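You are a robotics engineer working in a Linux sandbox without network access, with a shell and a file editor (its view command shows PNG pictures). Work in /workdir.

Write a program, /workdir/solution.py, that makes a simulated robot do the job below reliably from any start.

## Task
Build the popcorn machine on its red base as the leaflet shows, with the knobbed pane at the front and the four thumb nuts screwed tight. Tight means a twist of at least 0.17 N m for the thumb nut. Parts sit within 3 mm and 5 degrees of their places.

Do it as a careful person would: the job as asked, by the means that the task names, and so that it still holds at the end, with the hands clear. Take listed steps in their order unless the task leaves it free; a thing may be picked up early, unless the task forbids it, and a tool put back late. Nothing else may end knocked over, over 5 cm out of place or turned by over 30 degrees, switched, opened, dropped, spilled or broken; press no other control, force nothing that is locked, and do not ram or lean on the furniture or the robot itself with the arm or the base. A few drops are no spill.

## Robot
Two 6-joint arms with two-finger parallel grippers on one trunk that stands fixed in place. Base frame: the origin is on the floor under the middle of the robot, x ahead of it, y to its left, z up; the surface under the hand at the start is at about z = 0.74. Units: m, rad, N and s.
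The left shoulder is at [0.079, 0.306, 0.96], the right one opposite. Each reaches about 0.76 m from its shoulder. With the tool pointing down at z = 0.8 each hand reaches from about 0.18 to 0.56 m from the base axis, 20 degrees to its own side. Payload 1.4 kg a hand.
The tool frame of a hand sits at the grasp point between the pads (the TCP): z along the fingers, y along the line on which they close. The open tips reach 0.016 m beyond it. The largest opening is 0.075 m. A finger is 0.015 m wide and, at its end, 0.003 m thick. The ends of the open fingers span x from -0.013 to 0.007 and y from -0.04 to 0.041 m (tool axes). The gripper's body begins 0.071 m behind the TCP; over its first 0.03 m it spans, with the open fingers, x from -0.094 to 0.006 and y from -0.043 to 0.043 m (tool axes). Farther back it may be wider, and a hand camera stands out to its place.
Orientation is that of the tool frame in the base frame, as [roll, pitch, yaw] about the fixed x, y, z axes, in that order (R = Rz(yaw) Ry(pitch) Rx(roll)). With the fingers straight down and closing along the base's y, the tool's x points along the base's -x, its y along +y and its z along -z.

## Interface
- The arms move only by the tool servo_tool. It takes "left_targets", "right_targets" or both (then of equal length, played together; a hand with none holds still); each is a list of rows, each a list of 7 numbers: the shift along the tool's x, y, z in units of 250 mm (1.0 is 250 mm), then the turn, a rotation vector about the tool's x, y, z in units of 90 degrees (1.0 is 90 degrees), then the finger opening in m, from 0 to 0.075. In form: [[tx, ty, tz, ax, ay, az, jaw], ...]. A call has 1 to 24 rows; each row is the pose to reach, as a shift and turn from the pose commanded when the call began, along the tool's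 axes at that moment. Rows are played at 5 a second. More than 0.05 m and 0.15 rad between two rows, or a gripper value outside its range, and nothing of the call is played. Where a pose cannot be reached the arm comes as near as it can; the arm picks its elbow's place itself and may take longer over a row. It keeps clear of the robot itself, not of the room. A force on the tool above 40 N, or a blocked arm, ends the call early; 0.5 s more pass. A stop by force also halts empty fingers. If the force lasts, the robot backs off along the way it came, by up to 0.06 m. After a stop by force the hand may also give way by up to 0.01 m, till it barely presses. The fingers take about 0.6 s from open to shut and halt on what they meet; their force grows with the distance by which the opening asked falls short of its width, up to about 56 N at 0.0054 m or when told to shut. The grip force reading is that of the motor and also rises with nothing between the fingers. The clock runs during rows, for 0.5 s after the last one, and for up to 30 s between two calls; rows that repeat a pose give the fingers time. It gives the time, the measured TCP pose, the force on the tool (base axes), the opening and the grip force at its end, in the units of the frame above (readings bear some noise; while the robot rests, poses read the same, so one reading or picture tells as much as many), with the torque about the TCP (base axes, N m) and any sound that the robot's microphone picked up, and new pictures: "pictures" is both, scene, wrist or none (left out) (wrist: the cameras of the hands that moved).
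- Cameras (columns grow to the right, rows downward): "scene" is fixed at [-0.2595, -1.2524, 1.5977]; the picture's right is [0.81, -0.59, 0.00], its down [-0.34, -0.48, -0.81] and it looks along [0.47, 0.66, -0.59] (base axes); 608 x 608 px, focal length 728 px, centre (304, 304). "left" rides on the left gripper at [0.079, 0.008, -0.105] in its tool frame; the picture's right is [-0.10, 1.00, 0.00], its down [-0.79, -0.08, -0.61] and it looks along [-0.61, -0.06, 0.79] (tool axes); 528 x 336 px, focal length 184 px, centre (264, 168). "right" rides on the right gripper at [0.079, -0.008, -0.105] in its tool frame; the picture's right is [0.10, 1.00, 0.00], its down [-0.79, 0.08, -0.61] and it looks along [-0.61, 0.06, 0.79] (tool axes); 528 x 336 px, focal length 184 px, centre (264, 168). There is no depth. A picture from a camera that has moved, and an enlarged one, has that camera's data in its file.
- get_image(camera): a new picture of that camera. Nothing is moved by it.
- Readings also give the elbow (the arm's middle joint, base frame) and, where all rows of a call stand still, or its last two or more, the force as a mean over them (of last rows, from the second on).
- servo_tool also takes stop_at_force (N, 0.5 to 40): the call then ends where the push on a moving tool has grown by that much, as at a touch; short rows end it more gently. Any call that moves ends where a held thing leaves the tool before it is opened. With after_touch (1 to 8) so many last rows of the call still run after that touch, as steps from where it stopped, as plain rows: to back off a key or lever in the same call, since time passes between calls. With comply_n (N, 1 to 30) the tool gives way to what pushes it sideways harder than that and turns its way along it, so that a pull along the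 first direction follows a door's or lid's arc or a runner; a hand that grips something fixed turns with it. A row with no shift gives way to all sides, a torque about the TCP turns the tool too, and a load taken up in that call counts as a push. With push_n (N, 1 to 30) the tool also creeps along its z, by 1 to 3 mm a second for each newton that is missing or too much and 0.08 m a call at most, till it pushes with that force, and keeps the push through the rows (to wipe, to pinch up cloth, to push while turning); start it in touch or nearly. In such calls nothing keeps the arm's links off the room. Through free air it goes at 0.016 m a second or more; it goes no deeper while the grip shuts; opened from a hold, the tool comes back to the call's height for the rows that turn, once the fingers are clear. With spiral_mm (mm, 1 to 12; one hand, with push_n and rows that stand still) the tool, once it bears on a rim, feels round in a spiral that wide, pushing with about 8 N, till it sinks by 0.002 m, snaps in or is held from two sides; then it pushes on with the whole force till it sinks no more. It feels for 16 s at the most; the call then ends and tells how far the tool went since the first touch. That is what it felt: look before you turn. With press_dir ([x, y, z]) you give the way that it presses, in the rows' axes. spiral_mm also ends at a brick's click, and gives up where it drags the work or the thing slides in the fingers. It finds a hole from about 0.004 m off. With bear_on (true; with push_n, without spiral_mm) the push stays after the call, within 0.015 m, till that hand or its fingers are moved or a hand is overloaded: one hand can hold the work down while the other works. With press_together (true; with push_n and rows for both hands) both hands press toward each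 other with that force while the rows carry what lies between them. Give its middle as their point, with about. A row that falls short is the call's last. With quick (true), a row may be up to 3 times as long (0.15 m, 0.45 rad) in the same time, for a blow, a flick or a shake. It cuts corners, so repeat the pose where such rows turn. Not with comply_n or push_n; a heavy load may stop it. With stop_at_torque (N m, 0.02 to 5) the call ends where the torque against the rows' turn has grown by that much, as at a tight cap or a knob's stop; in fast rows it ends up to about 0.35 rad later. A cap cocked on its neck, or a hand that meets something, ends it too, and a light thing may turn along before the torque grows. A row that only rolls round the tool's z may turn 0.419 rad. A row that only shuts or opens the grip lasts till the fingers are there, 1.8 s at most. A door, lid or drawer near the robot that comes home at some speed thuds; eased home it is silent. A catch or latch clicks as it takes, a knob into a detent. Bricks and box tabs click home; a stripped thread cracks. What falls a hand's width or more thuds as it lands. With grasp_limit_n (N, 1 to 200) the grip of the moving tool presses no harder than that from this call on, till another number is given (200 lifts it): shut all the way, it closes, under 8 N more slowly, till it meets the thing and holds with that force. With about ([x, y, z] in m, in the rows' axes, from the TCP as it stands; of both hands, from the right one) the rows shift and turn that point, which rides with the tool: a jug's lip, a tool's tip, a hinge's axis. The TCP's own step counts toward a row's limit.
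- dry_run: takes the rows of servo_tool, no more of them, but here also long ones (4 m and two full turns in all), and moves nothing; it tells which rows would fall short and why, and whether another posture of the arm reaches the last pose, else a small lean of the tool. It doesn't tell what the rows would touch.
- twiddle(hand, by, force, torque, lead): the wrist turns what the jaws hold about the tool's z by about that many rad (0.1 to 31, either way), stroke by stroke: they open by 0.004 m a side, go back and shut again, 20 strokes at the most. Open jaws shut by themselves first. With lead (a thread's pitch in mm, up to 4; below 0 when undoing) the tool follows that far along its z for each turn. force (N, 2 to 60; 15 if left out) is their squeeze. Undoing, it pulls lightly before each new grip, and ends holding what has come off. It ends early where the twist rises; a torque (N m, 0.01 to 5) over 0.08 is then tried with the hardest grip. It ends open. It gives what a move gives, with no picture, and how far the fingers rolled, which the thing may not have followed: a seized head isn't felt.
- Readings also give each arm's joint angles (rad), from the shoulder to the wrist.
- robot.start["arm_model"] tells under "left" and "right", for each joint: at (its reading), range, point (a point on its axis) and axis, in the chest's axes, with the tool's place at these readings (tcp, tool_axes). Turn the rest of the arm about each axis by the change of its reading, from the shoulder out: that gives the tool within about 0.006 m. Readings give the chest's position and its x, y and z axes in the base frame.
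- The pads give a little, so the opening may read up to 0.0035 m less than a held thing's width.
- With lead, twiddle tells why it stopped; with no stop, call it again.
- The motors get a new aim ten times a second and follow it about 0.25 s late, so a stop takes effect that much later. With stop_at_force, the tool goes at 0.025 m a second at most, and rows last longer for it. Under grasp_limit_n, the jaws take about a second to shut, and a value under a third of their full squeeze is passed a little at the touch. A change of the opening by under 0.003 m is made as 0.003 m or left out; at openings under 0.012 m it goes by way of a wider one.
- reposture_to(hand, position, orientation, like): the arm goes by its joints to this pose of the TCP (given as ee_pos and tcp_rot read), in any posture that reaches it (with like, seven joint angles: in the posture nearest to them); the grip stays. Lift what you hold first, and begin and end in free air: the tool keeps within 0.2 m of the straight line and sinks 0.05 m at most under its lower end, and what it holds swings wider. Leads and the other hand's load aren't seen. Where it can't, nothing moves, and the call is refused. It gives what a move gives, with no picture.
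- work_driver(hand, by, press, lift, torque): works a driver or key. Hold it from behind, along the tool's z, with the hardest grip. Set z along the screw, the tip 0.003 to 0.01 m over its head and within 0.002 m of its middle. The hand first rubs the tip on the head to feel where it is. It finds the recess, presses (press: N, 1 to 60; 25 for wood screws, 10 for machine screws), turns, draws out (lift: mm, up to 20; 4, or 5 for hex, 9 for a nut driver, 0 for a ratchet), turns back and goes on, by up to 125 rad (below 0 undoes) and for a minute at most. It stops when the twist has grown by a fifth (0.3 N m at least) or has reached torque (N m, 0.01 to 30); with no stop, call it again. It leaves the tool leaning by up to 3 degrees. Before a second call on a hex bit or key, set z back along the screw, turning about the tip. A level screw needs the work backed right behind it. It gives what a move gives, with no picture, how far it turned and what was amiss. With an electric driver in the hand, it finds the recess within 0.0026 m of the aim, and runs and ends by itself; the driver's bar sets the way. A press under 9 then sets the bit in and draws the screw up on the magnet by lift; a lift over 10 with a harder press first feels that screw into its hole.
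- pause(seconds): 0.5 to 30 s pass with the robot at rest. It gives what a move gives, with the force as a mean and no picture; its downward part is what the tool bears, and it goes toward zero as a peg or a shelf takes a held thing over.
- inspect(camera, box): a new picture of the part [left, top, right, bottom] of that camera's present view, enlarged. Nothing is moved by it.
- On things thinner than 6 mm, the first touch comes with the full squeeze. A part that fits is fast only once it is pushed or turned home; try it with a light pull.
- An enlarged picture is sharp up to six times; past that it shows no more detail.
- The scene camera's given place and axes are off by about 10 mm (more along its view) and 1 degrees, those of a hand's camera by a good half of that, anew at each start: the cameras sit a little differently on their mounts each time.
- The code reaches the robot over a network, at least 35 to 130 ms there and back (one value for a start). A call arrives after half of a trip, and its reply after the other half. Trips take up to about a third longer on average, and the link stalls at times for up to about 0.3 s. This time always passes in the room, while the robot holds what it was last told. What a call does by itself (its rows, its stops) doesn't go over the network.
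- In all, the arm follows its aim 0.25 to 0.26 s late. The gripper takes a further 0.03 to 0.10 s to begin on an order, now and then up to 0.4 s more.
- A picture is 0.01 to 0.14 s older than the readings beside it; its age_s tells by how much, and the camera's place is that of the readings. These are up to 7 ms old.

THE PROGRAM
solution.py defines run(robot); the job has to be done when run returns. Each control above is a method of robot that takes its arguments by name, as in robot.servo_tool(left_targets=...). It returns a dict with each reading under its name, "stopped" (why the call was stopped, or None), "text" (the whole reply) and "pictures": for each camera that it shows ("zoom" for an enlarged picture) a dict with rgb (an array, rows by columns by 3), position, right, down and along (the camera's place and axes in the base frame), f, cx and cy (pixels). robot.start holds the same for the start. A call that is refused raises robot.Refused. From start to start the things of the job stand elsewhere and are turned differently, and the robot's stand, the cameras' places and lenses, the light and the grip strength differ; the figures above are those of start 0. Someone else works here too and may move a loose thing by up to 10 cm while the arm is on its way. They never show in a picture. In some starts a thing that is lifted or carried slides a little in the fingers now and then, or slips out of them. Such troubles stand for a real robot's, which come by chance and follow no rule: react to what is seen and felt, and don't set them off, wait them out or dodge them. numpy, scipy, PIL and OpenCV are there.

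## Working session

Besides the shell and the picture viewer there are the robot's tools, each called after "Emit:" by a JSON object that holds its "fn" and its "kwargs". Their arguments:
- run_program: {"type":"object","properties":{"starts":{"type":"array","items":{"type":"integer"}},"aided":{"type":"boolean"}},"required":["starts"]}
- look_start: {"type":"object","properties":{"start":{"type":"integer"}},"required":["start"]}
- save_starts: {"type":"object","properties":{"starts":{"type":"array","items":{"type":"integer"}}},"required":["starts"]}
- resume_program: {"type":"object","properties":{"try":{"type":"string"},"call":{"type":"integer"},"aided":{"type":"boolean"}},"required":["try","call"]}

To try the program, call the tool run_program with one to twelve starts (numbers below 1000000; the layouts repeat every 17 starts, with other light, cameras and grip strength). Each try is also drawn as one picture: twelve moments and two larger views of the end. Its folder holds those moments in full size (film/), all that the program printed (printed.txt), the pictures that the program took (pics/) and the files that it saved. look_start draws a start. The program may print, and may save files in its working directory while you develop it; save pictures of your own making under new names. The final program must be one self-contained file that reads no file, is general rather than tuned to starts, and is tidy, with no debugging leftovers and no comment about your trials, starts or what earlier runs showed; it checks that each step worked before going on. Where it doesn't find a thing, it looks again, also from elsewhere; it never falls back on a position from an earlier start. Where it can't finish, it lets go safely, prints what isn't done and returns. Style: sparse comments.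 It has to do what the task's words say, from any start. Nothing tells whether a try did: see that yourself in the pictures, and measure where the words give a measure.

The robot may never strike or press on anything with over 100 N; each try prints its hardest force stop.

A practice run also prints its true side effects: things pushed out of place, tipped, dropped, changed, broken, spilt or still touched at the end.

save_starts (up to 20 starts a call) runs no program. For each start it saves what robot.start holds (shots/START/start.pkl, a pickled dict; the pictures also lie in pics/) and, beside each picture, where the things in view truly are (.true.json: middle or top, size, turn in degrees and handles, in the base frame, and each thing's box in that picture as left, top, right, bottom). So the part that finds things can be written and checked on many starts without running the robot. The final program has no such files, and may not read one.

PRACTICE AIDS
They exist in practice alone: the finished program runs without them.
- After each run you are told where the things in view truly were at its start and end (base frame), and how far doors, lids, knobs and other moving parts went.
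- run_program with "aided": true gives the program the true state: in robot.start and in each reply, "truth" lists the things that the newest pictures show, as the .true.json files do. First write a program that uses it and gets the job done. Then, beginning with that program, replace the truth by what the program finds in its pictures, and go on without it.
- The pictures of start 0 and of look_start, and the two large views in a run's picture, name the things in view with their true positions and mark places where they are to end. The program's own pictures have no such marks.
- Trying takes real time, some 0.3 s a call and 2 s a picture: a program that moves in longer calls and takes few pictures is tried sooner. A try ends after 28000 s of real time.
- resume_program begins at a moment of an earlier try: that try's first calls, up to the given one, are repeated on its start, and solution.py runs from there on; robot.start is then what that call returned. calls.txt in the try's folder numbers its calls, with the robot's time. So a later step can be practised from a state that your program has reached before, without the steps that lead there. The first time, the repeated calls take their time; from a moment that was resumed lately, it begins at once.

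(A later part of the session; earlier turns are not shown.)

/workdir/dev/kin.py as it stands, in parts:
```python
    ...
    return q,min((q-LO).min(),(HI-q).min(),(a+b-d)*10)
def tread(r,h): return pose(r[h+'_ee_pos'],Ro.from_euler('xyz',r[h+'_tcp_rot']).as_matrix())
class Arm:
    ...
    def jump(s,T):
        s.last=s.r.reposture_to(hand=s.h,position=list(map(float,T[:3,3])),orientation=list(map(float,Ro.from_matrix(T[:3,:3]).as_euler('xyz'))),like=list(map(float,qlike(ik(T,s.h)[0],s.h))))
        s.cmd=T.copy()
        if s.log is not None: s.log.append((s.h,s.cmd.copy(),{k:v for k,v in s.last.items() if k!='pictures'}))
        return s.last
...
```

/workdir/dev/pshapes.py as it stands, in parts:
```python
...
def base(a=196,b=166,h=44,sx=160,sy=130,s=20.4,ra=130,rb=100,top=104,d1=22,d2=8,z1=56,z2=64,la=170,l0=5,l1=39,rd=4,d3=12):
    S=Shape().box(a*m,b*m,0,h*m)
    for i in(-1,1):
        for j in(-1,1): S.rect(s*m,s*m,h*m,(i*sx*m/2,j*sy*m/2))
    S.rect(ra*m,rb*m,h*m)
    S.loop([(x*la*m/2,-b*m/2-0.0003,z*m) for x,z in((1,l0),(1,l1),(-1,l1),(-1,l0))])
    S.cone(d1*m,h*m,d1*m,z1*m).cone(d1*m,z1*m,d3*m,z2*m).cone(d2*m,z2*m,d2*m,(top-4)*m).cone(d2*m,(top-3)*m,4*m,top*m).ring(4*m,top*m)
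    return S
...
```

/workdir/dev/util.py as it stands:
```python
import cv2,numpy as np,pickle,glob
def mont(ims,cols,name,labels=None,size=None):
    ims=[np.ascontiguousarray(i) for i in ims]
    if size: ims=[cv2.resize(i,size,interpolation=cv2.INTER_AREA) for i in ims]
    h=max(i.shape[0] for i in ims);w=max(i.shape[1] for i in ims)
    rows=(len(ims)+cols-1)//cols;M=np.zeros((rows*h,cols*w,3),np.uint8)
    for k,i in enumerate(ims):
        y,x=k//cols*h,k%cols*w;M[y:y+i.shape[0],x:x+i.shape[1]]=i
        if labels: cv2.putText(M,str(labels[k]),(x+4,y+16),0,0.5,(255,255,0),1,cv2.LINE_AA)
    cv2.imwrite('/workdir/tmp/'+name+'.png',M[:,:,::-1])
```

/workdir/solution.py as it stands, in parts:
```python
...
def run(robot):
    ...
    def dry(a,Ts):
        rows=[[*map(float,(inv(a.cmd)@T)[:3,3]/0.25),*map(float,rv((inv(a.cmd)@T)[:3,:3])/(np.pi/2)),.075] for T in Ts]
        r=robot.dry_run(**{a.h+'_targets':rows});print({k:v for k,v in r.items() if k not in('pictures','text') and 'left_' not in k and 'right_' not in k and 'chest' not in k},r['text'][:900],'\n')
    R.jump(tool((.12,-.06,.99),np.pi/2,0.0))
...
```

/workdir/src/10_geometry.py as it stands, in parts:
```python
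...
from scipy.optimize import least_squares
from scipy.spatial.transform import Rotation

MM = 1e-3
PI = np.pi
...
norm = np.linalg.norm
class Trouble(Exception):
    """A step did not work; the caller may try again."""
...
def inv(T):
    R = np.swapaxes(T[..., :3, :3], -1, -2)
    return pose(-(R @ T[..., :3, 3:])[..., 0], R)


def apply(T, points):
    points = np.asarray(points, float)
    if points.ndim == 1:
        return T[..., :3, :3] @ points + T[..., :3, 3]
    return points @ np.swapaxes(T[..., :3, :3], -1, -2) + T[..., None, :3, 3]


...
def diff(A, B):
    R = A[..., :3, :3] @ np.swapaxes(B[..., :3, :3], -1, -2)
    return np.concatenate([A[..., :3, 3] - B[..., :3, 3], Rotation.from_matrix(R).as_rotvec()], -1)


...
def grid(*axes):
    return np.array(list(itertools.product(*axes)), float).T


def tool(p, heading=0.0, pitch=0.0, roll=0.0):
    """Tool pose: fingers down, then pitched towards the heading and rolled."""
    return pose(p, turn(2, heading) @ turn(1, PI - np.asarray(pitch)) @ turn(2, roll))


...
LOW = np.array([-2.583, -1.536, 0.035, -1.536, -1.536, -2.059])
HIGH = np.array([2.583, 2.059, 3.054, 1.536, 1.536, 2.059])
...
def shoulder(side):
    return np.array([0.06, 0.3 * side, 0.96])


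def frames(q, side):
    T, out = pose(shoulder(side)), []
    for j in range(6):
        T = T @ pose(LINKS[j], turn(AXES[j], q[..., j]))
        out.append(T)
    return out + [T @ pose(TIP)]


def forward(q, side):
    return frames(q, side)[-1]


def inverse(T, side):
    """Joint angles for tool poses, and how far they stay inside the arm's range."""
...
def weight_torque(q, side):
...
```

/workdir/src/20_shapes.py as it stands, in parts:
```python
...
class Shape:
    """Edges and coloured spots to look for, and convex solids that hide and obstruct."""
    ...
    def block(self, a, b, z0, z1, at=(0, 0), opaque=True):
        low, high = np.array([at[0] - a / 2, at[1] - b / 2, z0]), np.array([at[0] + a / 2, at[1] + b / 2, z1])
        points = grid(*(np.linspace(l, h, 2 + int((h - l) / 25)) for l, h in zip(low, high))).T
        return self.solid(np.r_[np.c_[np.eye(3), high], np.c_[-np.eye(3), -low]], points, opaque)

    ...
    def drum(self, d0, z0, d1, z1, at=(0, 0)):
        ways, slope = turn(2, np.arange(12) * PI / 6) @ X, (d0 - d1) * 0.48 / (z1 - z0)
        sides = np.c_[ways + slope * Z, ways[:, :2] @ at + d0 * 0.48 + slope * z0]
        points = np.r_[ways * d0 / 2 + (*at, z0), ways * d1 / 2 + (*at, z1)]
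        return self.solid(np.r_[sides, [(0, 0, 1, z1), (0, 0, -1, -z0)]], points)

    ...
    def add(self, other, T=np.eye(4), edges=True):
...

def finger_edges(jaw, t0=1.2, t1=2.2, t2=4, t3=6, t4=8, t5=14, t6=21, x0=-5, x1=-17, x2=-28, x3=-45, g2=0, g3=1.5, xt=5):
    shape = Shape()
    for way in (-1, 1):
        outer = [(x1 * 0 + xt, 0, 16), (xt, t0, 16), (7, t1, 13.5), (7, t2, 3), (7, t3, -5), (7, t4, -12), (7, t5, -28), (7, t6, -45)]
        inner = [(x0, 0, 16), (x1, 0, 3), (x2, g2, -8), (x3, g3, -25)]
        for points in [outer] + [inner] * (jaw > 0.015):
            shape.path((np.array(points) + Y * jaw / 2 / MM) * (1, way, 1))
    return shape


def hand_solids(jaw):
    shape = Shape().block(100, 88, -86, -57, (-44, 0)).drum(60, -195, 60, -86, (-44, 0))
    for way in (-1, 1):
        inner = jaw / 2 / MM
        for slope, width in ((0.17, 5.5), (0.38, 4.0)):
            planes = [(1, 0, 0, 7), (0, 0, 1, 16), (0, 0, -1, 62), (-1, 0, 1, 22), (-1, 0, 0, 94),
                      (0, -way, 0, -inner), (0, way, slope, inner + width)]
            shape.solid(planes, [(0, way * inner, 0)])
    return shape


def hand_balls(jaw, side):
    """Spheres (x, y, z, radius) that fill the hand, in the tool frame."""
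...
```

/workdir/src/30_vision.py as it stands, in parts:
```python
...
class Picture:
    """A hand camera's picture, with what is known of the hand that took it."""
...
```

```bash
cd /workdir
python - <<'E'
import re
s=open('src/20_shapes.py').read()
s=s.replace("t0=1.2, t1=2.2, t2=4, t3=6, t4=8, t5=14, t6=21, x0=-5, x1=-17, x2=-28, x3=-45, g2=0, g3=1.5, xt=5","t0=1.1, t1=1.9, t2=3.46, t3=4.98, t4=5.74, t5=12, t6=19, x0=-6.7, x1=-18.65, x2=-29.3, x3=-45.3, g2=0.7, g3=1.75, xt=5.5").replace("(x1 * 0 + xt,","(xt,")
s=s.replace("""        for slope, width in ((0.17, 5.5), (0.38, 4.0)):""","""        for slope, width in ((0.15, 4.2), (0.4, 1.0)):""")
open('src/20_shapes.py','w').write(s)
E
cat > src/40_arm.py <<'E'
# ---------------------------------------------------------------- one arm

OPEN = 0.075
STIFFNESS = np.array([80, 80, 80, 20, 20, 20])
DEADBAND = np.array([4.5, 12, 12, 10, 6, 5.5]) * 1e-3
GIVE = np.array([0, 1, 1, 8, 8, 0]) * 1e-3


class Arm:
    """Moves one arm by its joints and keeps the difference between read and true angles."""

    def __init__(self, robot, name):
        self.robot, self.name, self.side = robot, name, 1 if name == 'left' else -1
        self.read(robot.start)
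        self.given_mount = inv(self.read_pose) @ self.camera_of(robot.start['pictures'][name])
        self.mount, self.offset, self.give = self.given_mount, np.zeros(6), GIVE
        self.aim, self.in_step = self.q, False
        self.sag = np.zeros(6)
        self.jaw, self.held = OPEN, None

    @staticmethod
    def camera_of(data):
        return pose(data['position'], Rotation.from_matrix(np.c_[data['right'], data['down'], data['along']]).as_matrix())

    def read(self, reply):
        angles = Rotation.from_euler('xyz', reply[self.name + '_tcp_rot'])
        self.read_pose = pose(reply[self.name + '_ee_pos'], angles.as_matrix())
        self.q = inverse(self.read_pose, self.side)[0]
        self.gap = reply[self.name + '_finger_gap']

    def error(self, q):
        return self.offset + self.give * weight_torque(q, self.side)

    def pose(self, q=None):
        q = self.q if q is None else q
        return forward(q + self.error(q), self.side)

    def joints(self, T):
        """The readings at which the tool truly has these poses, and the room left to the limits."""
        q, room = inverse(T, self.side)
        q = q - self.error(q)
        return q, np.minimum(room, np.minimum(q - LOW, HIGH - q).min(-1))

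    def photo(self, box=None):
        if box is None:
            data = self.robot.get_image(camera=self.name)['pictures'][self.name]
        else:
            data = self.robot.inspect(camera=self.name, box=[float(v) for v in box])['pictures']['zoom']
        self.q = inverse(self.camera_of(data) @ inv(self.given_mount), self.side)[0]
        return Picture(data, self)

    def pixels(self, points, q=None):
        """Where points lie in the camera's whole view, and how far ahead of it."""
        lens = self.robot.start['pictures'][self.name]
        local = apply(inv(self.pose(q) @ self.mount), points)
        return lens['f'] * local[..., :2] / np.maximum(local[..., 2:], MM) + (lens['cx'], lens['cy']), local[..., 2]

    def view_size(self):
        return np.array(self.robot.start['pictures'][self.name]['rgb'].shape[1::-1])

    def close_up(self, points, most=5.0):
        size = self.view_size()
        pixels = self.pixels(points)[0].clip(0, size)
        low, high = pixels.min(0), pixels.max(0)
        span = size * np.clip(((high - low + 16) / size).max(), 1 / most, 1)
        corner = ((low + high - span) / 2).clip(0, size - span)
        return self.photo([*corner, *(corner + span)])

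    def resync(self, q=None):
        """Give the arm an absolute aim, since its rows are all relative to the last one."""
        q = (self.q if q is None else q).clip(LOW + 0.02, HIGH - 0.02)
        T, s = forward(q, self.side), -self.side
        like = [s * q[0], q[1], 0, q[2], q[3], s * q[4] + PI / 2, s * q[5]]
        try:
            self.read(self.robot.reposture_to(hand=self.name, position=T[:3, 3].tolist(), like=[float(a) for a in like],
                                              orientation=Rotation.from_matrix(T[:3, :3]).as_euler('xyz').tolist()))
            self.aim, self.in_step = q, True
        except self.robot.Refused:
            pass

    def send(self, aims, jaw=None, **options):
        """Play joint aims, a row each; long steps are split. False if the arm did not get through."""
        self.jaw = self.jaw if jaw is None else float(np.clip(jaw, 0, OPEN))
        rows = [self.aim]
        for aim in np.clip(aims, LOW + 0.005, HIGH - 0.005):
            step = diff(forward(aim, self.side), forward(rows[-1], self.side))
            count = 1 + int(max(norm(step[:3]) / 0.045, norm(step[3:]) / 0.135))
            rows += list(np.linspace(rows[-1], aim, count + 1)[1:])
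        for first in range(1, len(rows), 24):
            batch = np.array(rows[first:first + 24])
            steps = diff(inv(forward(self.aim, self.side)) @ forward(batch, self.side), np.eye(4))
            table = np.c_[steps[:, :3] / 0.25, steps[:, 3:] / (PI / 2), [self.jaw] * len(batch)]
            reply = self.robot.servo_tool(**{self.name + '_targets': table.tolist()}, **options)
            self.read(reply)
            self.aim = batch[-1]
            if reply['stopped'] or any(key.startswith(self.name + ' hand') for key in reply):
                self.aim, self.in_step = self.q, False
                return False
        return True

    def glide(self, path, speed=1.0):
        """Follow joint waypoints, easing into and out of each leg."""
        rows, start = [], self.aim
        for goal in np.asarray(path) + self.sag:
            T = forward(np.linspace(start, goal, 9), self.side)
            steps = diff(T[1:], T[:-1])
            length = max(norm(steps[:, :3], axis=1).max() / 0.043, norm(steps[:, 3:], axis=1).max() / 0.13) * 8 / speed
            pace = np.r_[0.4, np.ones(int(length)), 0.4]
            rows += list(start + (np.cumsum(pace) / pace.sum())[:, None] * (goal - start))
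            start = goal
        return self.send(rows + rows[-1:])

    def grip(self, jaw, rows=4, **options):
        return self.send([self.aim] * rows, jaw, **options)


E
cat > src/50_world.py <<'E'
# ---------------------------------------------------------------- things and free paths

class Thing:
    """A part, whose pose is kept relative to what carries it: the table, a hand or the base."""

    def __init__(self, name, shape, T, carrier=None):
        self.name, self.shape, self.carrier, self.local = name, shape, carrier, T

    def pose(self):
        return self.local if self.carrier is None else self.carrier.pose() @ self.local

    def put(self, T, carrier=None):
        self.carrier, self.local = carrier, T if carrier is None else inv(carrier.pose()) @ T

    def distance(self, points, T=None, within=0.1):
        local = apply(inv(self.pose() if T is None else T), points.reshape(-1, 3))
        hull = self.shape.hull
        out = norm(np.maximum(np.maximum(hull.min(0) - local, local - hull.max(0)), 0), axis=1)
        near = out < within
        out[near] = np.maximum(self.shape.distance(local[near]), np.where(out[near] > 0, out[near], -1))
        return out.reshape(points.shape[:-1])


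ARM_BALLS = [(1, (0, 0, z), 0.05) for z in (0, .07, .14, .2, .264)]
ARM_BALLS += [(2, (-.06, 0, z), 0.04) for z in (0, .06, .12, .18, .245)] + [(3, (0, 0, .074), 0.048)]


def arm_balls(q, side, jaw):
    """Centres and radii of spheres that fill the arm; the hand's come first."""
    F, hand = frames(q, side), hand_balls(jaw, side)
    links = np.stack([apply(F[link], at) for link, at, _ in ARM_BALLS], -2)
    return np.concatenate([apply(F[6], hand[:, :3]), links], -2), np.r_[hand[:, 3], [r for _, _, r in ARM_BALLS]]


class World:
    def __init__(self, robot):
        self.left, self.right = Arm(robot, 'left'), Arm(robot, 'right')
        self.table, self.things = 0.74, []
        body = Shape().block(310, 860, 760, 852).drum(70, 852, 70, 1600, (-40, 0))
        for side in (-1, 1):
            body.drum(110, 852, 110, 1010, (60, 300 * side))
        self.body = Thing('robot', body, np.eye(4))
        self.random = np.random.default_rng(0)

    def other(self, arm):
        return self.left if arm is self.right else self.right

    def clearance(self, arm, q, jaw, skip=(), load=None, partner=True):
        """Least distance from the arm, and from a load (thing, pose in the tool), to everything else."""
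        q = np.atleast_2d(q)
        true = q + arm.error(q)
        centres, radii = arm_balls(true, arm.side, jaw)
        own = np.arange(len(radii)) >= len(radii) - len(ARM_BALLS)
        if load:
            points = apply(forward(true, arm.side) @ load[1], load[0].shape.hull)
            centres = np.concatenate([centres, points], 1)
            radii, own = np.r_[radii, np.zeros(points.shape[1])], np.r_[own, np.zeros(points.shape[1], bool)]
            skip = (*skip, load[0])
        least = (centres[..., 2] - radii).min(1) - self.table
        least = np.minimum(least, (self.body.distance(centres[:, ~own]) - radii[~own]).min(1) - 0.005)
        for thing in self.things:
            if thing not in skip:
                least = np.minimum(least, (thing.distance(centres) - radii).min(1))
        if partner:
            other = self.other(arm)
            theirs, sizes = arm_balls(other.q + other.error(other.q), other.side, other.gap)
            near = norm(centres[:, ::4, None] - theirs[::4], axis=-1).min((1, 2)) < 0.25
            if near.any():
                apart = norm(centres[near, :, None] - theirs, axis=-1) - radii[:, None] - sizes
                least[near] = np.minimum(least[near], apart.min((1, 2)) - 0.005)
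        return least

    def route(self, arm, goal, margin=0.025):
        """Joint waypoints to the goal through free air, by a small roadmap."""
        load = arm.held and (arm.held, arm.held.local)
        jaw = max(arm.gap, arm.jaw)

        def clear(q):
            return self.clearance(arm, q, jaw, load=load)

        def span(a, b):
            return norm((a - b) * (0.45, 0.4, 0.35, 0.22, 0.18, 0.13), axis=-1)

        def free(a, b):
            q = np.linspace(a, b, 3 + int(span(a, b) / 0.012))
            need = np.minimum(margin, (at_ends - 0.002 + 0.15 * span(q[:, None], ends)).min(1))
            return (clear(q[::4]) >= need[::4]).all() and (clear(q) >= need).all()

        ends = np.array([arm.q, goal])
        at_ends = clear(ends)
        if free(*ends):
            return [goal]
        nodes, blocked, passed = ends, {(0, 1)}, set()
        for scatter in (0.15, 0.3, 0.5):
            T = arm.pose(ends)[:, None]
            lifts = grid((0, 0.04, 0.09, 0.15), (0, 0.04, 0.09, 0.15))
            backed = arm.joints(pose(lifts[0][:, None] * Z) @ T @ pose(-lifts[1][:, None] * Z))[0].reshape(-1, 6)
            mixed = arm.q + self.random.random((120, 1)) * (goal - arm.q) + self.random.normal(0, scatter, (120, 6))
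            fresh = np.r_[backed, mixed + scatter * np.array([0, -1, 0, -1, 0, 0])].clip(LOW + 0.06, HIGH - 0.06)
            fresh[:, 2] = np.maximum(fresh[:, 2], 0.5)
            nodes = np.r_[nodes, fresh[clear(fresh) >= np.minimum(margin, at_ends.min() + 0.008)]]
            cost = span(nodes[:, None], nodes) + 0.05
            for i, j in blocked:
                cost[i, j] = cost[j, i] = np.inf
            for _ in range(150):
                before = dijkstra(cost, indices=1, return_predecessors=True)[1]
                path = [0]
                while path[-1] != 1 and before[path[-1]] >= 0:
                    path.append(before[path[-1]])
                if path[-1] != 1:
                    break
                for i, j in zip(path, path[1:]):
                    if (i, j) not in passed and not free(nodes[i], nodes[j]):
                        cost[i, j] = cost[j, i] = np.inf
                        blocked.add((i, j))
                        break
                    passed.add((i, j))
                else:
                    return list(nodes[path[1:]])
        if margin > 0.012:
            return self.route(arm, goal, 0.012)
        raise Trouble('no free way for the %s arm' % arm.name)

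    def travel(self, arm, goal):
        if not arm.in_step and self.clearance(arm, arm.q, arm.gap, load=arm.held and (arm.held, arm.held.local))[0] > 0.02:
            arm.resync()
        if not arm.glide(self.route(arm, goal), 0.7 if arm.held else 1.0):
            raise Trouble('the %s arm was stopped on its way' % arm.name)

    def screens(self, picture, thing=None):
        """What may hide the thing in the picture."""
        out = [(hand_solids(picture.jaw), picture.tool, 0.0015)]
        out += [(other.shape, other.pose(), 0.001) for other in self.things if other is not thing and other.name != 'unseen']
        other = self.other(picture.arm)
        return out + [(hand_solids(other.gap), other.pose(), 0.003)]


E
sed -i 's/^from scipy.spatial.transform/from scipy.sparse.csgraph import dijkstra\nfrom scipy.spatial.transform/' src/10_geometry.py
cat > build.sh <<'E'
#!/bin/bash
# ./build.sh [wrapper.py] : concatenates src (and a development wrapper) into solution.py
cd /workdir; cat src/*.py > solution.py
if [ -n "$1" ]; then cat dev/$1 >> solution.py; fi
python -m py_compile solution.py && wc -l solution.py
E
chmod +x build.sh
cat > dev/w_collect.py <<'E'
import pickle
def viewpoints(arm,target,dist,heading,pitch,roll,off=0.3):
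    R=tool(np.zeros(3),heading,pitch,roll)[...,:3,:3]
    way=R@np.array([-np.sin(off),0,np.cos(off)])
    return pose(target-way*np.asarray(dist)[...,None]-R@arm.mount[:3,3],R)
def run(robot):
    w=World(robot);out=dict(survey=[],base=[],fingers=[],truth=robot.start['truth'])
    w.things.append(Thing('unseen',Shape().block(700,1800,0,190),pose((.6,0,.74))))
    B=np.array([t for t in robot.start['truth'] if 'base' in t['name']][0]['centre'])
    def keep(p): return dict(rgb=p.rgb,f=p.f,cx=p.centre[0]+.5,cy=p.centre[1]+.5,q=p.q,jaw=p.jaw,arm=p.arm.name,aim=p.arm.aim.copy())
    out['mount']={a.name:a.given_mount for a in(w.left,w.right)}
    def rest(a): return inverse(tool(shoulder(a.side)+(.12,.2*a.side,.1),1.03*a.side,.5),a.side)[0]
    for a in(w.left,w.right): w.travel(a,rest(a))
    for a,heads in((w.right,(-.95,-.25,.45)),(w.left,(-.75,.05))):
        for h in heads:
            for r,z,pitch in((.21,.99,.05),(.3,1.1,.5)):
                q,m=inverse(tool(shoulder(a.side)*(1,1,0)+(r*np.cos(h),r*np.sin(h),z),h,pitch),a.side)
                w.travel(a,q);out['survey'].append([keep(a.photo(b)) for b in((20,0,284,168),(244,0,508,168))])
        for jaw in(0,OPEN):
            a.grip(jaw,6);out['fingers'].append(keep(a.photo((176,115,352,227))))
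        rng=np.random.default_rng(1);n=3000;az=np.arctan2(*(B-shoulder(a.side))[1::-1])
        T=viewpoints(a,B,rng.uniform(.24,.42,n),az+rng.uniform(-1.3,1.3,n),rng.uniform(-.2,.9,n),rng.uniform(-2,2,n))
        q,m=a.joints(T);q=q[m>.12];q=q[w.clearance(a,q,OPEN)>.03];pick=[q[0]]
        while len(pick)<11: pick.append(q[norm((q[:,None]-np.array(pick))*(3,1,1,1,1.3,.7),axis=2).min(1).argmax()])
        pick=pick[1:]
        while pick:
            g=pick.pop(int(np.argmin([norm(p-a.q) for p in pick])));w.travel(a,g)
            out['base'].append(keep(a.close_up(B+grid((-.11,.11),(-.11,.11),(-.02,.02)).T)))
        w.travel(a,rest(a))
    pickle.dump(out,open('data.pkl','wb'))
E
./build.sh w_collect.py
```

```text
819 solution.py
```

Emit:
{"fn": "run_program", "kwargs": {"starts": [0], "aided": true}}

```text
start 0: the program ran to its end; ended at 103 s after 86 calls; force stops 0; side effects: none; picture: runs/011_start0/film.png
truly, at the start (base frame, m): popcorn machine base middle [0.471, -0.227, 0.792], turned -89.0 degrees; steel pan middle [0.291, -0.678, 0.75], turned 122.0 degrees; heater ring middle [0.269, -0.346, 0.751], turned -139.0 degrees; popping pot middle [0.661, -0.219, 0.764], turned -75.0 degrees; brass stirrer middle [0.539, -0.409, 0.757], turned -62.0 degrees; popping pot lid middle [0.398, -0.419, 0.755], turned -101.0 degrees; corner post middle [0.34, 0.155, 0.833], turned -90.0 degrees; corner post middle [0.4, 0.155, 0.833], turned -90.0 degrees; corner post middle [0.46, 0.155, 0.833], turned -90.0 degrees; corner post middle [0.52, 0.155, 0.833], turned -90.0 degrees; wide pane middle [0.53, 0.0, 0.809], turned -90.0 degrees; narrow pane middle [0.48, 0.0, 0.809], turned -90.0 degrees; narrow pane middle [0.43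, 0.0, 0.809], turned -90.0 degrees; serving pane middle [0.374, 0.0, 0.809], turned -90.0 degrees; machine roof middle [0.492, -0.61, 0.754], turned -95.0 degrees; popcorn sign middle [0.33, 0.0, 0.784], turned -90.0 degrees
truly, at the end (base frame, m): popcorn machine base middle [0.471, -0.227, 0.792], turned -89.0 degrees; steel pan middle [0.291, -0.678, 0.75], turned 122.0 degrees; heater ring middle [0.269, -0.346, 0.751], turned -139.0 degrees; popping pot middle [0.661, -0.219, 0.764], turned -75.0 degrees; brass stirrer middle [0.539, -0.409, 0.757], turned -62.0 degrees; popping pot lid middle [0.398, -0.419, 0.755], turned -101.0 degrees; corner post middle [0.34, 0.155, 0.833], turned -90.0 degrees; corner post middle [0.4, 0.155, 0.833], turned -90.0 degrees; corner post middle [0.46, 0.155, 0.833], turned -90.0 degrees; corner post middle [0.52, 0.155, 0.833], turned -90.0 degrees; wide pane middle [0.53, 0.0, 0.809], turned -90.0 degrees; narrow pane middle [0.48, 0.0, 0.809], turned -90.0 degrees; narrow pane middle [0.43, 0.0, 0.809], turned -90.0 degrees; serving pane middle [0.374, 0.0, 0.809], turned -90.0 degrees; machine roof middle [0.492, -0.61, 0.754], turned -95.0 degrees; popcorn sign middle [0.33, 0.0, 0.784], turned -90.0 degrees
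```

```bash
cd /workdir/dev; python - <<'E'
from load import *
D=pickle.load(open('../runs/011_start0/data.pkl','rb'))
mont([p['rgb'][::-1,::-1] for pair in D['survey'] for p in pair[::-1]],4,'a',size=(396,252))
mont([p['rgb'][::-1,::-1] for p in D['base']+D['fingers']],6,'b',size=(264,168))
E
```

```text
(no output)
```

View /workdir/tmp/a.png

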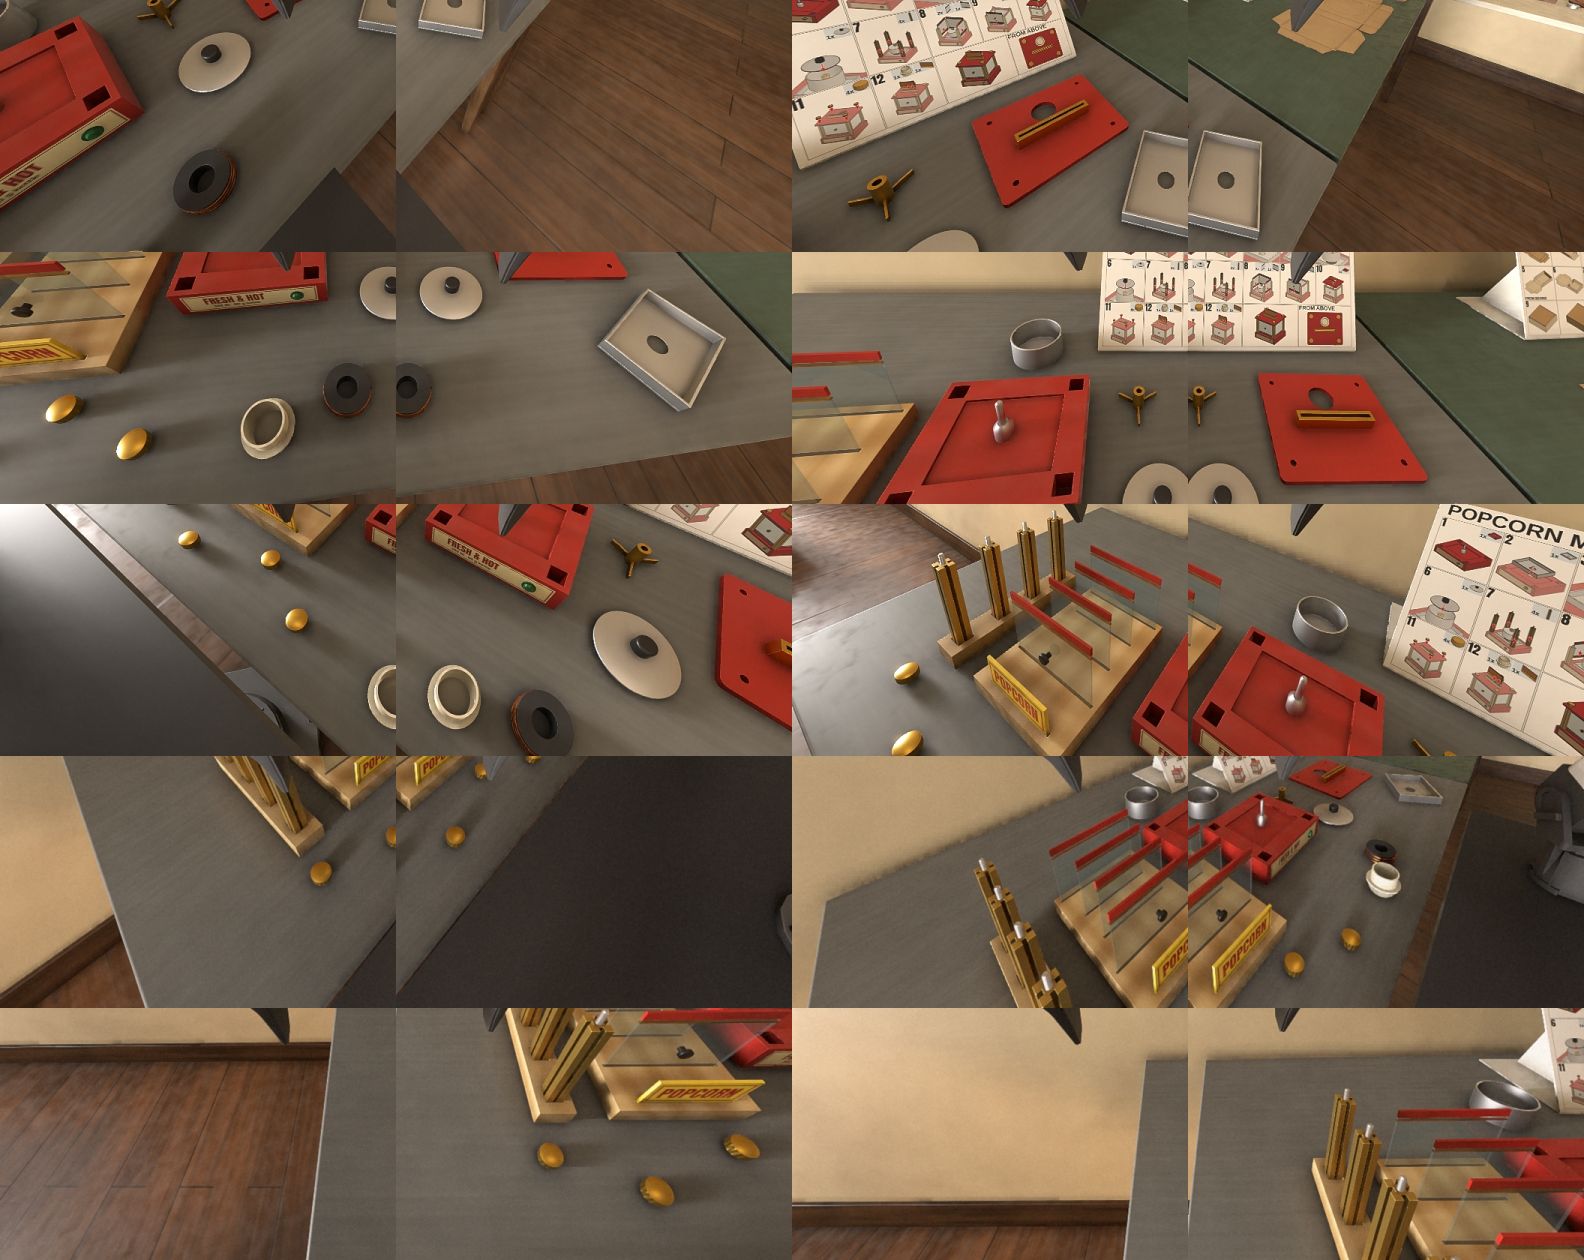

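View /workdir/tmp/b.png

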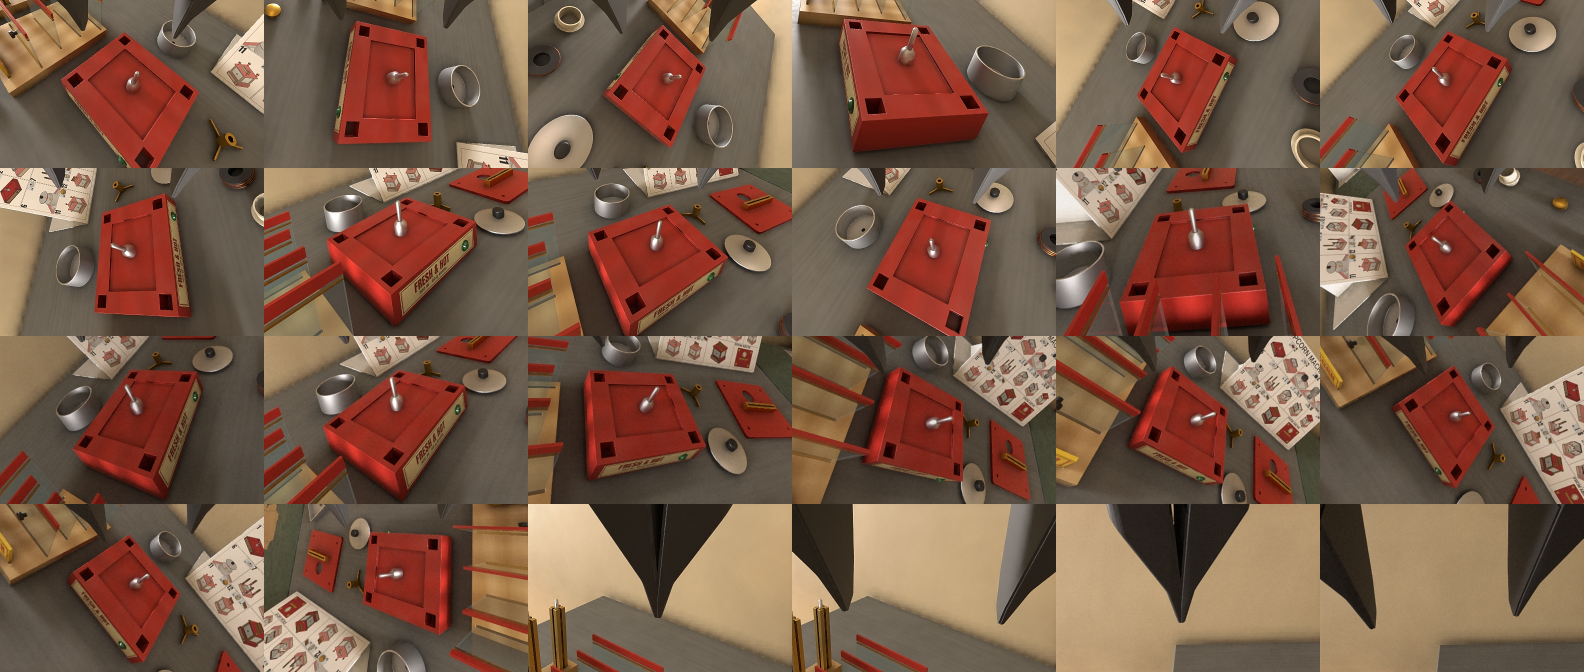

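```bash
cd /workdir; sed -i 's/(-.95,-.25,.45)/(-.7,-.1,.55)/; s/(-.75,.05)/(-.9,-.15)/; s/(.21,.99,.05),(.3,1.1,.5)/(.26,1.0,.05),(.32,1.1,.45)/' dev/w_collect.py; ./build.sh w_collect.py
```

```text
819 solution.py
```

Emit:
{"fn": "run_program", "kwargs": {"starts": [1,3,7,10,13,16], "aided": true}}

```text
start 1: the program ran to its end; ended at 111 s after 86 calls; force stops 0; side effects: none; picture: runs/012_start1/film.png
truly, at the start (base frame, m): popcorn machine base middle [0.485, -0.112, 0.792], turned 149.0 degrees; steel pan middle [0.335, -0.521, 0.75], turned 7.0 degrees; heater ring middle [0.303, -0.344, 0.751], turned -150.0 degrees; popping pot middle [0.589, -0.314, 0.764], turned -160.0 degrees; brass stirrer middle [0.299, -0.143, 0.757], turned -88.0 degrees; popping pot lid middle [0.442, -0.314, 0.755], turned -61.0 degrees; corner post middle [0.39, 0.255, 0.833], turned -90.0 degrees; corner post middle [0.45, 0.255, 0.833], turned -90.0 degrees; corner post middle [0.51, 0.255, 0.833], turned -90.0 degrees; corner post middle [0.57, 0.255, 0.833], turned -90.0 degrees; wide pane middle [0.58, 0.1, 0.809], turned -90.0 degrees; narrow pane middle [0.53, 0.1, 0.809], turned -90.0 degrees; narrow pane middle [0.48, 0.1, 0.809], turned -90.0 degrees; serving pane middle [0.424, 0.1, 0.809], turned -90.0 degrees; machine roof middle [0.552, -0.49, 0.754], turned -174.0 degrees; popcorn sign middle [0.38, 0.1, 0.784], turned -90.0 degrees
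truly, at the end (base frame, m): popcorn machine base middle [0.485, -0.112, 0.792], turned 149.0 degrees; steel pan middle [0.335, -0.521, 0.75], turned 7.0 degrees; heater ring middle [0.303, -0.344, 0.751], turned -150.0 degrees; popping pot middle [0.589, -0.314, 0.764], turned -160.0 degrees; brass stirrer middle [0.299, -0.143, 0.757], turned -88.0 degrees; popping pot lid middle [0.442, -0.314, 0.755], turned -61.0 degrees; corner post middle [0.39, 0.255, 0.833], turned -90.0 degrees; corner post middle [0.45, 0.255, 0.833], turned -90.0 degrees; corner post middle [0.51, 0.255, 0.833], turned -90.0 degrees; corner post middle [0.57, 0.255, 0.833], turned -90.0 degrees; wide pane middle [0.58, 0.1, 0.809], turned -90.0 degrees; narrow pane middle [0.53, 0.1, 0.809], turned -90.0 degrees; narrow pane middle [0.48, 0.1, 0.809], turned -90.0 degrees; serving pane middle [0.424, 0.1, 0.809], turned -90.0 degrees; machine roof middle [0.552, -0.49, 0.754], turned -174.0 degrees; popcorn sign middle [0.38, 0.1, 0.784], turned -90.0 degrees

start 3: the program crashed; ended at 85 s after 71 calls; force stops 0; side effects: none; picture: runs/012_start3/film.png
truly, at the start (base frame, m): popcorn machine base middle [0.391, -0.186, 0.792], turned -86.0 degrees; steel pan middle [0.285, -0.609, 0.75], turned -4.0 degrees; heater ring middle [0.268, -0.445, 0.751], turned -123.0 degrees; popping pot middle [0.573, -0.282, 0.764], turned -110.0 degrees; brass stirrer middle [0.234, -0.349, 0.757], turned 13.0 degrees; popping pot lid middle [0.375, -0.355, 0.755], turned -90.0 degrees; corner post middle [0.34, 0.205, 0.833], turned -90.0 degrees; corner post middle [0.4, 0.205, 0.833], turned -90.0 degrees; corner post middle [0.46, 0.205, 0.833], turned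 -90.0 degrees; corner post middle [0.52, 0.205, 0.833], turned -90.0 degrees; wide pane middle [0.53, 0.05, 0.809], turned -90.0 degrees; narrow pane middle [0.48, 0.05, 0.809], turned -90.0 degrees; narrow pane middle [0.43, 0.05, 0.809], turned -90.0 degrees; serving pane middle [0.374, 0.05, 0.809], turned -90.0 degrees; machine roof middle [0.502, -0.547, 0.754], turned 65.0 degrees; popcorn sign middle [0.33, 0.05, 0.784], turned -90.0 degrees
truly, at the end (base frame, m): popcorn machine base middle [0.391, -0.186, 0.792], turned -86.0 degrees; steel pan middle [0.285, -0.609, 0.75], turned -4.0 degrees; heater ring middle [0.268, -0.445, 0.751], turned -123.0 degrees; popping pot middle [0.573, -0.282, 0.764], turned -110.0 degrees; brass stirrer middle [0.234, -0.349, 0.757], turned 13.0 degrees; popping pot lid middle [0.375, -0.355, 0.755], turned -90.0 degrees; corner post middle [0.34, 0.205, 0.833], turned -90.0 degrees; corner post middle [0.4, 0.205, 0.833], turned -90.0 degrees; corner post middle [0.46, 0.205, 0.833], turned -90.0 degrees; corner post middle [0.52, 0.205, 0.833], turned -90.0 degrees; wide pane middle [0.53, 0.05, 0.809], turned -90.0 degrees; narrow pane middle [0.48, 0.05, 0.809], turned -90.0 degrees; narrow pane middle [0.43, 0.05, 0.809], turned -90.0 degrees; serving pane middle [0.374, 0.05, 0.809], turned -90.0 degrees; machine roof middle [0.502, -0.547, 0.754], turned 65.0 degrees; popcorn sign middle [0.33, 0.05, 0.784], turned -90.0 degrees
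Traceback (most recent call last):
  File "solution.py", line 816, in run
    g=pick.pop(int(np.argmin([norm(p-a.q) for p in pick])));w.travel(a,g)
                                                            ~~~~~~~~^^^^^
  File "solution.py", line 780, in travel
    raise Trouble('the %s arm was stopped on its way' % arm.name)
<run_path>.Trouble: the left arm was stopped on its way

start 7: the program ran to its end; ended at 103 s after 86 calls; force stops 0; side effects: none; picture: runs/012_start7/film.png
truly, at the start (base frame, m): popcorn machine base middle [0.574, -0.171, 0.792], turned -108.0 degrees; steel pan middle [0.383, -0.592, 0.75], turned 5.0 degrees; heater ring middle [0.351, -0.47, 0.751], turned -53.0 degrees; popping pot middle [0.685, -0.371, 0.764], turned -122.0 degrees; brass stirrer middle [0.353, -0.232, 0.757], turned 79.0 degrees; popping pot lid middle [0.488, -0.381, 0.755], turned -95.0 degrees; corner post middle [0.44, 0.205, 0.833], turned -90.0 degrees; corner post middle [0.5, 0.205, 0.833], turned -90.0 degrees; corner post middle [0.56, 0.205, 0.833], turned -90.0 degrees; corner post middle [0.62, 0.205, 0.833], turned -90.0 degrees; wide pane middle [0.63, 0.05, 0.809], turned -90.0 degrees; narrow pane middle [0.58, 0.05, 0.809], turned -90.0 degrees; narrow pane middle [0.53, 0.05, 0.809], turned -90.0 degrees; serving pane middle [0.474, 0.05, 0.809], turned -90.0 degrees; machine roof middle [0.618, -0.587, 0.754], turned 108.0 degrees; popcorn sign middle [0.43, 0.05, 0.784], turned -90.0 degrees
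truly, at the end (base frame, m): popcorn machine base middle [0.574, -0.171, 0.792], turned -108.0 degrees; steel pan middle [0.383, -0.592, 0.75], turned 5.0 degrees; heater ring middle [0.351, -0.47, 0.751], turned -53.0 degrees; popping pot middle [0.685, -0.371, 0.764], turned -122.0 degrees; brass stirrer middle [0.353, -0.232, 0.757], turned 79.0 degrees; popping pot lid middle [0.488, -0.381, 0.755], turned -95.0 degrees; corner post middle [0.44, 0.205, 0.833], turned -90.0 degrees; corner post middle [0.5, 0.205, 0.833], turned -90.0 degrees; corner post middle [0.56, 0.205, 0.833], turned -90.0 degrees; corner post middle [0.62, 0.205, 0.833], turned -90.0 degrees; wide pane middle [0.63, 0.05, 0.809], turned -90.0 degrees; narrow pane middle [0.58, 0.05, 0.809], turned -90.0 degrees; narrow pane middle [0.53, 0.05, 0.809], turned -90.0 degrees; serving pane middle [0.474, 0.05, 0.809], turned -90.0 degrees; machine roof middle [0.618, -0.587, 0.754], turned 108.0 degrees; popcorn sign middle [0.43, 0.05, 0.784], turned -90.0 degrees

start 10: the program ran to its end; ended at 114 s after 86 calls; force stops 0; side effects: none; picture: runs/012_start10/film.png
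truly, at the start (base frame, m): popcorn machine base middle [0.474, -0.117, 0.792], turned -91.0 degrees; steel pan middle [0.339, -0.581, 0.75], turned -117.0 degrees; heater ring middle [0.296, -0.354, 0.751], turned 156.0 degrees; popping pot middle [0.575, -0.336, 0.764], turned -34.0 degrees; brass stirrer middle [0.653, -0.116, 0.757], turned 52.0 degrees; popping pot lid middle [0.441, -0.345, 0.755], turned -83.0 degrees; corner post middle [0.39, 0.255, 0.833], turned -90.0 degrees; corner post middle [0.45, 0.255, 0.833], turned -90.0 degrees; corner post middle [0.51, 0.255, 0.833], turned -90.0 degrees; corner post middle [0.57, 0.255, 0.833], turned -90.0 degrees; wide pane middle [0.58, 0.1, 0.809], turned -90.0 degrees; narrow pane middle [0.53, 0.1, 0.809], turned -90.0 degrees; narrow pane middle [0.48, 0.1, 0.809], turned -90.0 degrees; serving pane middle [0.424, 0.1, 0.809], turned -90.0 degrees; machine roof middle [0.577, -0.572, 0.754], turned 104.0 degrees; popcorn sign middle [0.38, 0.1, 0.784], turned -90.0 degrees
truly, at the end (base frame, m): popcorn machine base middle [0.474, -0.117, 0.792], turned -91.0 degrees; steel pan middle [0.339, -0.581, 0.75], turned -117.0 degrees; heater ring middle [0.296, -0.354, 0.751], turned 156.0 degrees; popping pot middle [0.575, -0.336, 0.764], turned -34.0 degrees; brass stirrer middle [0.653, -0.116, 0.757], turned 52.0 degrees; popping pot lid middle [0.441, -0.345, 0.755], turned -83.0 degrees; corner post middle [0.39, 0.255, 0.833], turned -90.0 degrees; corner post middle [0.45, 0.255, 0.833], turned -90.0 degrees; corner post middle [0.51, 0.255, 0.833], turned -90.0 degrees; corner post middle [0.57, 0.255, 0.833], turned -90.0 degrees; wide pane middle [0.58, 0.1, 0.809], turned -90.0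 degrees; narrow pane middle [0.53, 0.1, 0.809], turned -90.0 degrees; narrow pane middle [0.48, 0.1, 0.809], turned -90.0 degrees; serving pane middle [0.424, 0.1, 0.809], turned -90.0 degrees; machine roof middle [0.577, -0.572, 0.754], turned 104.0 degrees; popcorn sign middle [0.38, 0.1, 0.784], turned -90.0 degrees

start 13: the program ran to its end; ended at 115 s after 86 calls; force stops 0; side effects: none; picture: runs/012_start13/film.png
truly, at the start (base frame, m): popcorn machine base middle [0.544, -0.102, 0.792], turned 9.0 degrees; steel pan middle [0.312, -0.499, 0.75], turned -50.0 degrees; heater ring middle [0.32, -0.176, 0.751], turned -118.0 degrees; popping pot middle [0.605, -0.274, 0.764], turned 96.0 degrees; brass stirrer middle [0.307, -0.302, 0.757], turned 28.0 degrees; popping pot lid middle [0.479, -0.295, 0.755], turned -94.0 degrees; corner post middle [0.39, 0.255, 0.833], turned -90.0 degrees; corner post middle [0.45, 0.255, 0.833], turned -90.0 degrees; corner post middle [0.51, 0.255, 0.833], turned -90.0 degrees; corner post middle [0.57, 0.255, 0.833], turned -90.0 degrees; wide pane middle [0.58, 0.1, 0.809], turned -90.0 degrees; narrow pane middle [0.53, 0.1, 0.809], turned -90.0 degrees; narrow pane middle [0.48, 0.1, 0.809], turned -90.0 degrees; serving pane middle [0.424, 0.1, 0.809], turned -90.0 degrees; machine roof middle [0.54, -0.525, 0.754], turned 133.0 degrees; popcorn sign middle [0.38, 0.1, 0.784], turned -90.0 degrees
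truly, at the end (base frame, m): popcorn machine base middle [0.544, -0.102, 0.792], turned 9.0 degrees; steel pan middle [0.312, -0.499, 0.75], turned -50.0 degrees; heater ring middle [0.32, -0.176, 0.751], turned -118.0 degrees; popping pot middle [0.605, -0.274, 0.764], turned 96.0 degrees; brass stirrer middle [0.307, -0.302, 0.757], turned 28.0 degrees; popping pot lid middle [0.479, -0.295, 0.755], turned -94.0 degrees; corner post middle [0.39, 0.255, 0.833], turned -90.0 degrees; corner post middle [0.45, 0.255, 0.833], turned -90.0 degrees; corner post middle [0.51, 0.255, 0.833], turned -90.0 degrees; corner post middle [0.57, 0.255, 0.833], turned -90.0 degrees; wide pane middle [0.58, 0.1, 0.809], turned -90.0 degrees; narrow pane middle [0.53, 0.1, 0.809], turned -90.0 degrees; narrow pane middle [0.48, 0.1, 0.809], turned -90.0 degrees; serving pane middle [0.424, 0.1, 0.809], turned -90.0 degrees; machine roof middle [0.54, -0.525, 0.754], turned 133.0 degrees; popcorn sign middle [0.38, 0.1, 0.784], turned -90.0 degrees

start 16: the program ran to its end; ended at 106 s after 86 calls; force stops 0; side effects: none; picture: runs/012_start16/film.png
truly, at the start (base frame, m): popcorn machine base middle [0.477, -0.03, 0.792], turned -90.0 degrees; steel pan middle [0.33, -0.478, 0.75], turned -21.0 degrees; heater ring middle [0.305, -0.109, 0.751], turned -96.0 degrees; popping pot middle [0.649, 0.01, 0.764], turned 24.0 degrees; brass stirrer middle [0.446, -0.325, 0.757], turned -82.0 degrees; popping pot lid middle [0.434, -0.218, 0.755], turned -84.0 degrees; corner post middle [0.39, 0.355, 0.833], turned -90.0 degrees; corner post middle [0.45, 0.355, 0.833], turned -90.0 degrees; corner post middle [0.51, 0.355, 0.833], turned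 -90.0 degrees; corner post middle [0.57, 0.355, 0.833], turned -90.0 degrees; wide pane middle [0.58, 0.2, 0.809], turned -90.0 degrees; narrow pane middle [0.53, 0.2, 0.809], turned -90.0 degrees; narrow pane middle [0.48, 0.2, 0.809], turned -90.0 degrees; serving pane middle [0.424, 0.2, 0.809], turned -90.0 degrees; machine roof middle [0.541, -0.481, 0.754], turned -13.0 degrees; popcorn sign middle [0.38, 0.2, 0.784], turned -90.0 degrees
truly, at the end (base frame, m): popcorn machine base middle [0.477, -0.03, 0.792], turned -90.0 degrees; steel pan middle [0.33, -0.478, 0.75], turned -21.0 degrees; heater ring middle [0.305, -0.109, 0.751], turned -96.0 degrees; popping pot middle [0.649, 0.01, 0.764], turned 24.0 degrees; brass stirrer middle [0.446, -0.325, 0.757], turned -82.0 degrees; popping pot lid middle [0.434, -0.218, 0.755], turned -84.0 degrees; corner post middle [0.39, 0.355, 0.833], turned -90.0 degrees; corner post middle [0.45, 0.355, 0.833], turned -90.0 degrees; corner post middle [0.51, 0.355, 0.833], turned -90.0 degrees; corner post middle [0.57, 0.355, 0.833], turned -90.0 degrees; wide pane middle [0.58, 0.2, 0.809], turned -90.0 degrees; narrow pane middle [0.53, 0.2, 0.809], turned -90.0 degrees; narrow pane middle [0.48, 0.2, 0.809], turned -90.0 degrees; serving pane middle [0.424, 0.2, 0.809], turned -90.0 degrees; machine roof middle [0.541, -0.481, 0.754], turned -13.0 degrees; popcorn sign middle [0.38, 0.2, 0.784], turned -90.0 degrees
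```

```bash
cd /workdir; tail -3 runs/012_start3/calls.txt | cut -c1-600; ls runs/012_start3 runs/012_start3/pics | head -20; du -sh runs/012_start3
```

```text
69 82.0 s servo_tool
70 82.1 s inspect
71 85.3 s servo_tool
runs/012_start3:
calls.txt
film
film.png
pics
printed.txt
solution.py

runs/012_start3/pics:
000_left.json
000_left.png
000_right.json
000_right.png
000_scene.json
000_scene.png
007_zoom.json
007_zoom.png
008_zoom.json
008_zoom.png
010_zoom.json
15M	runs/012_start3
```

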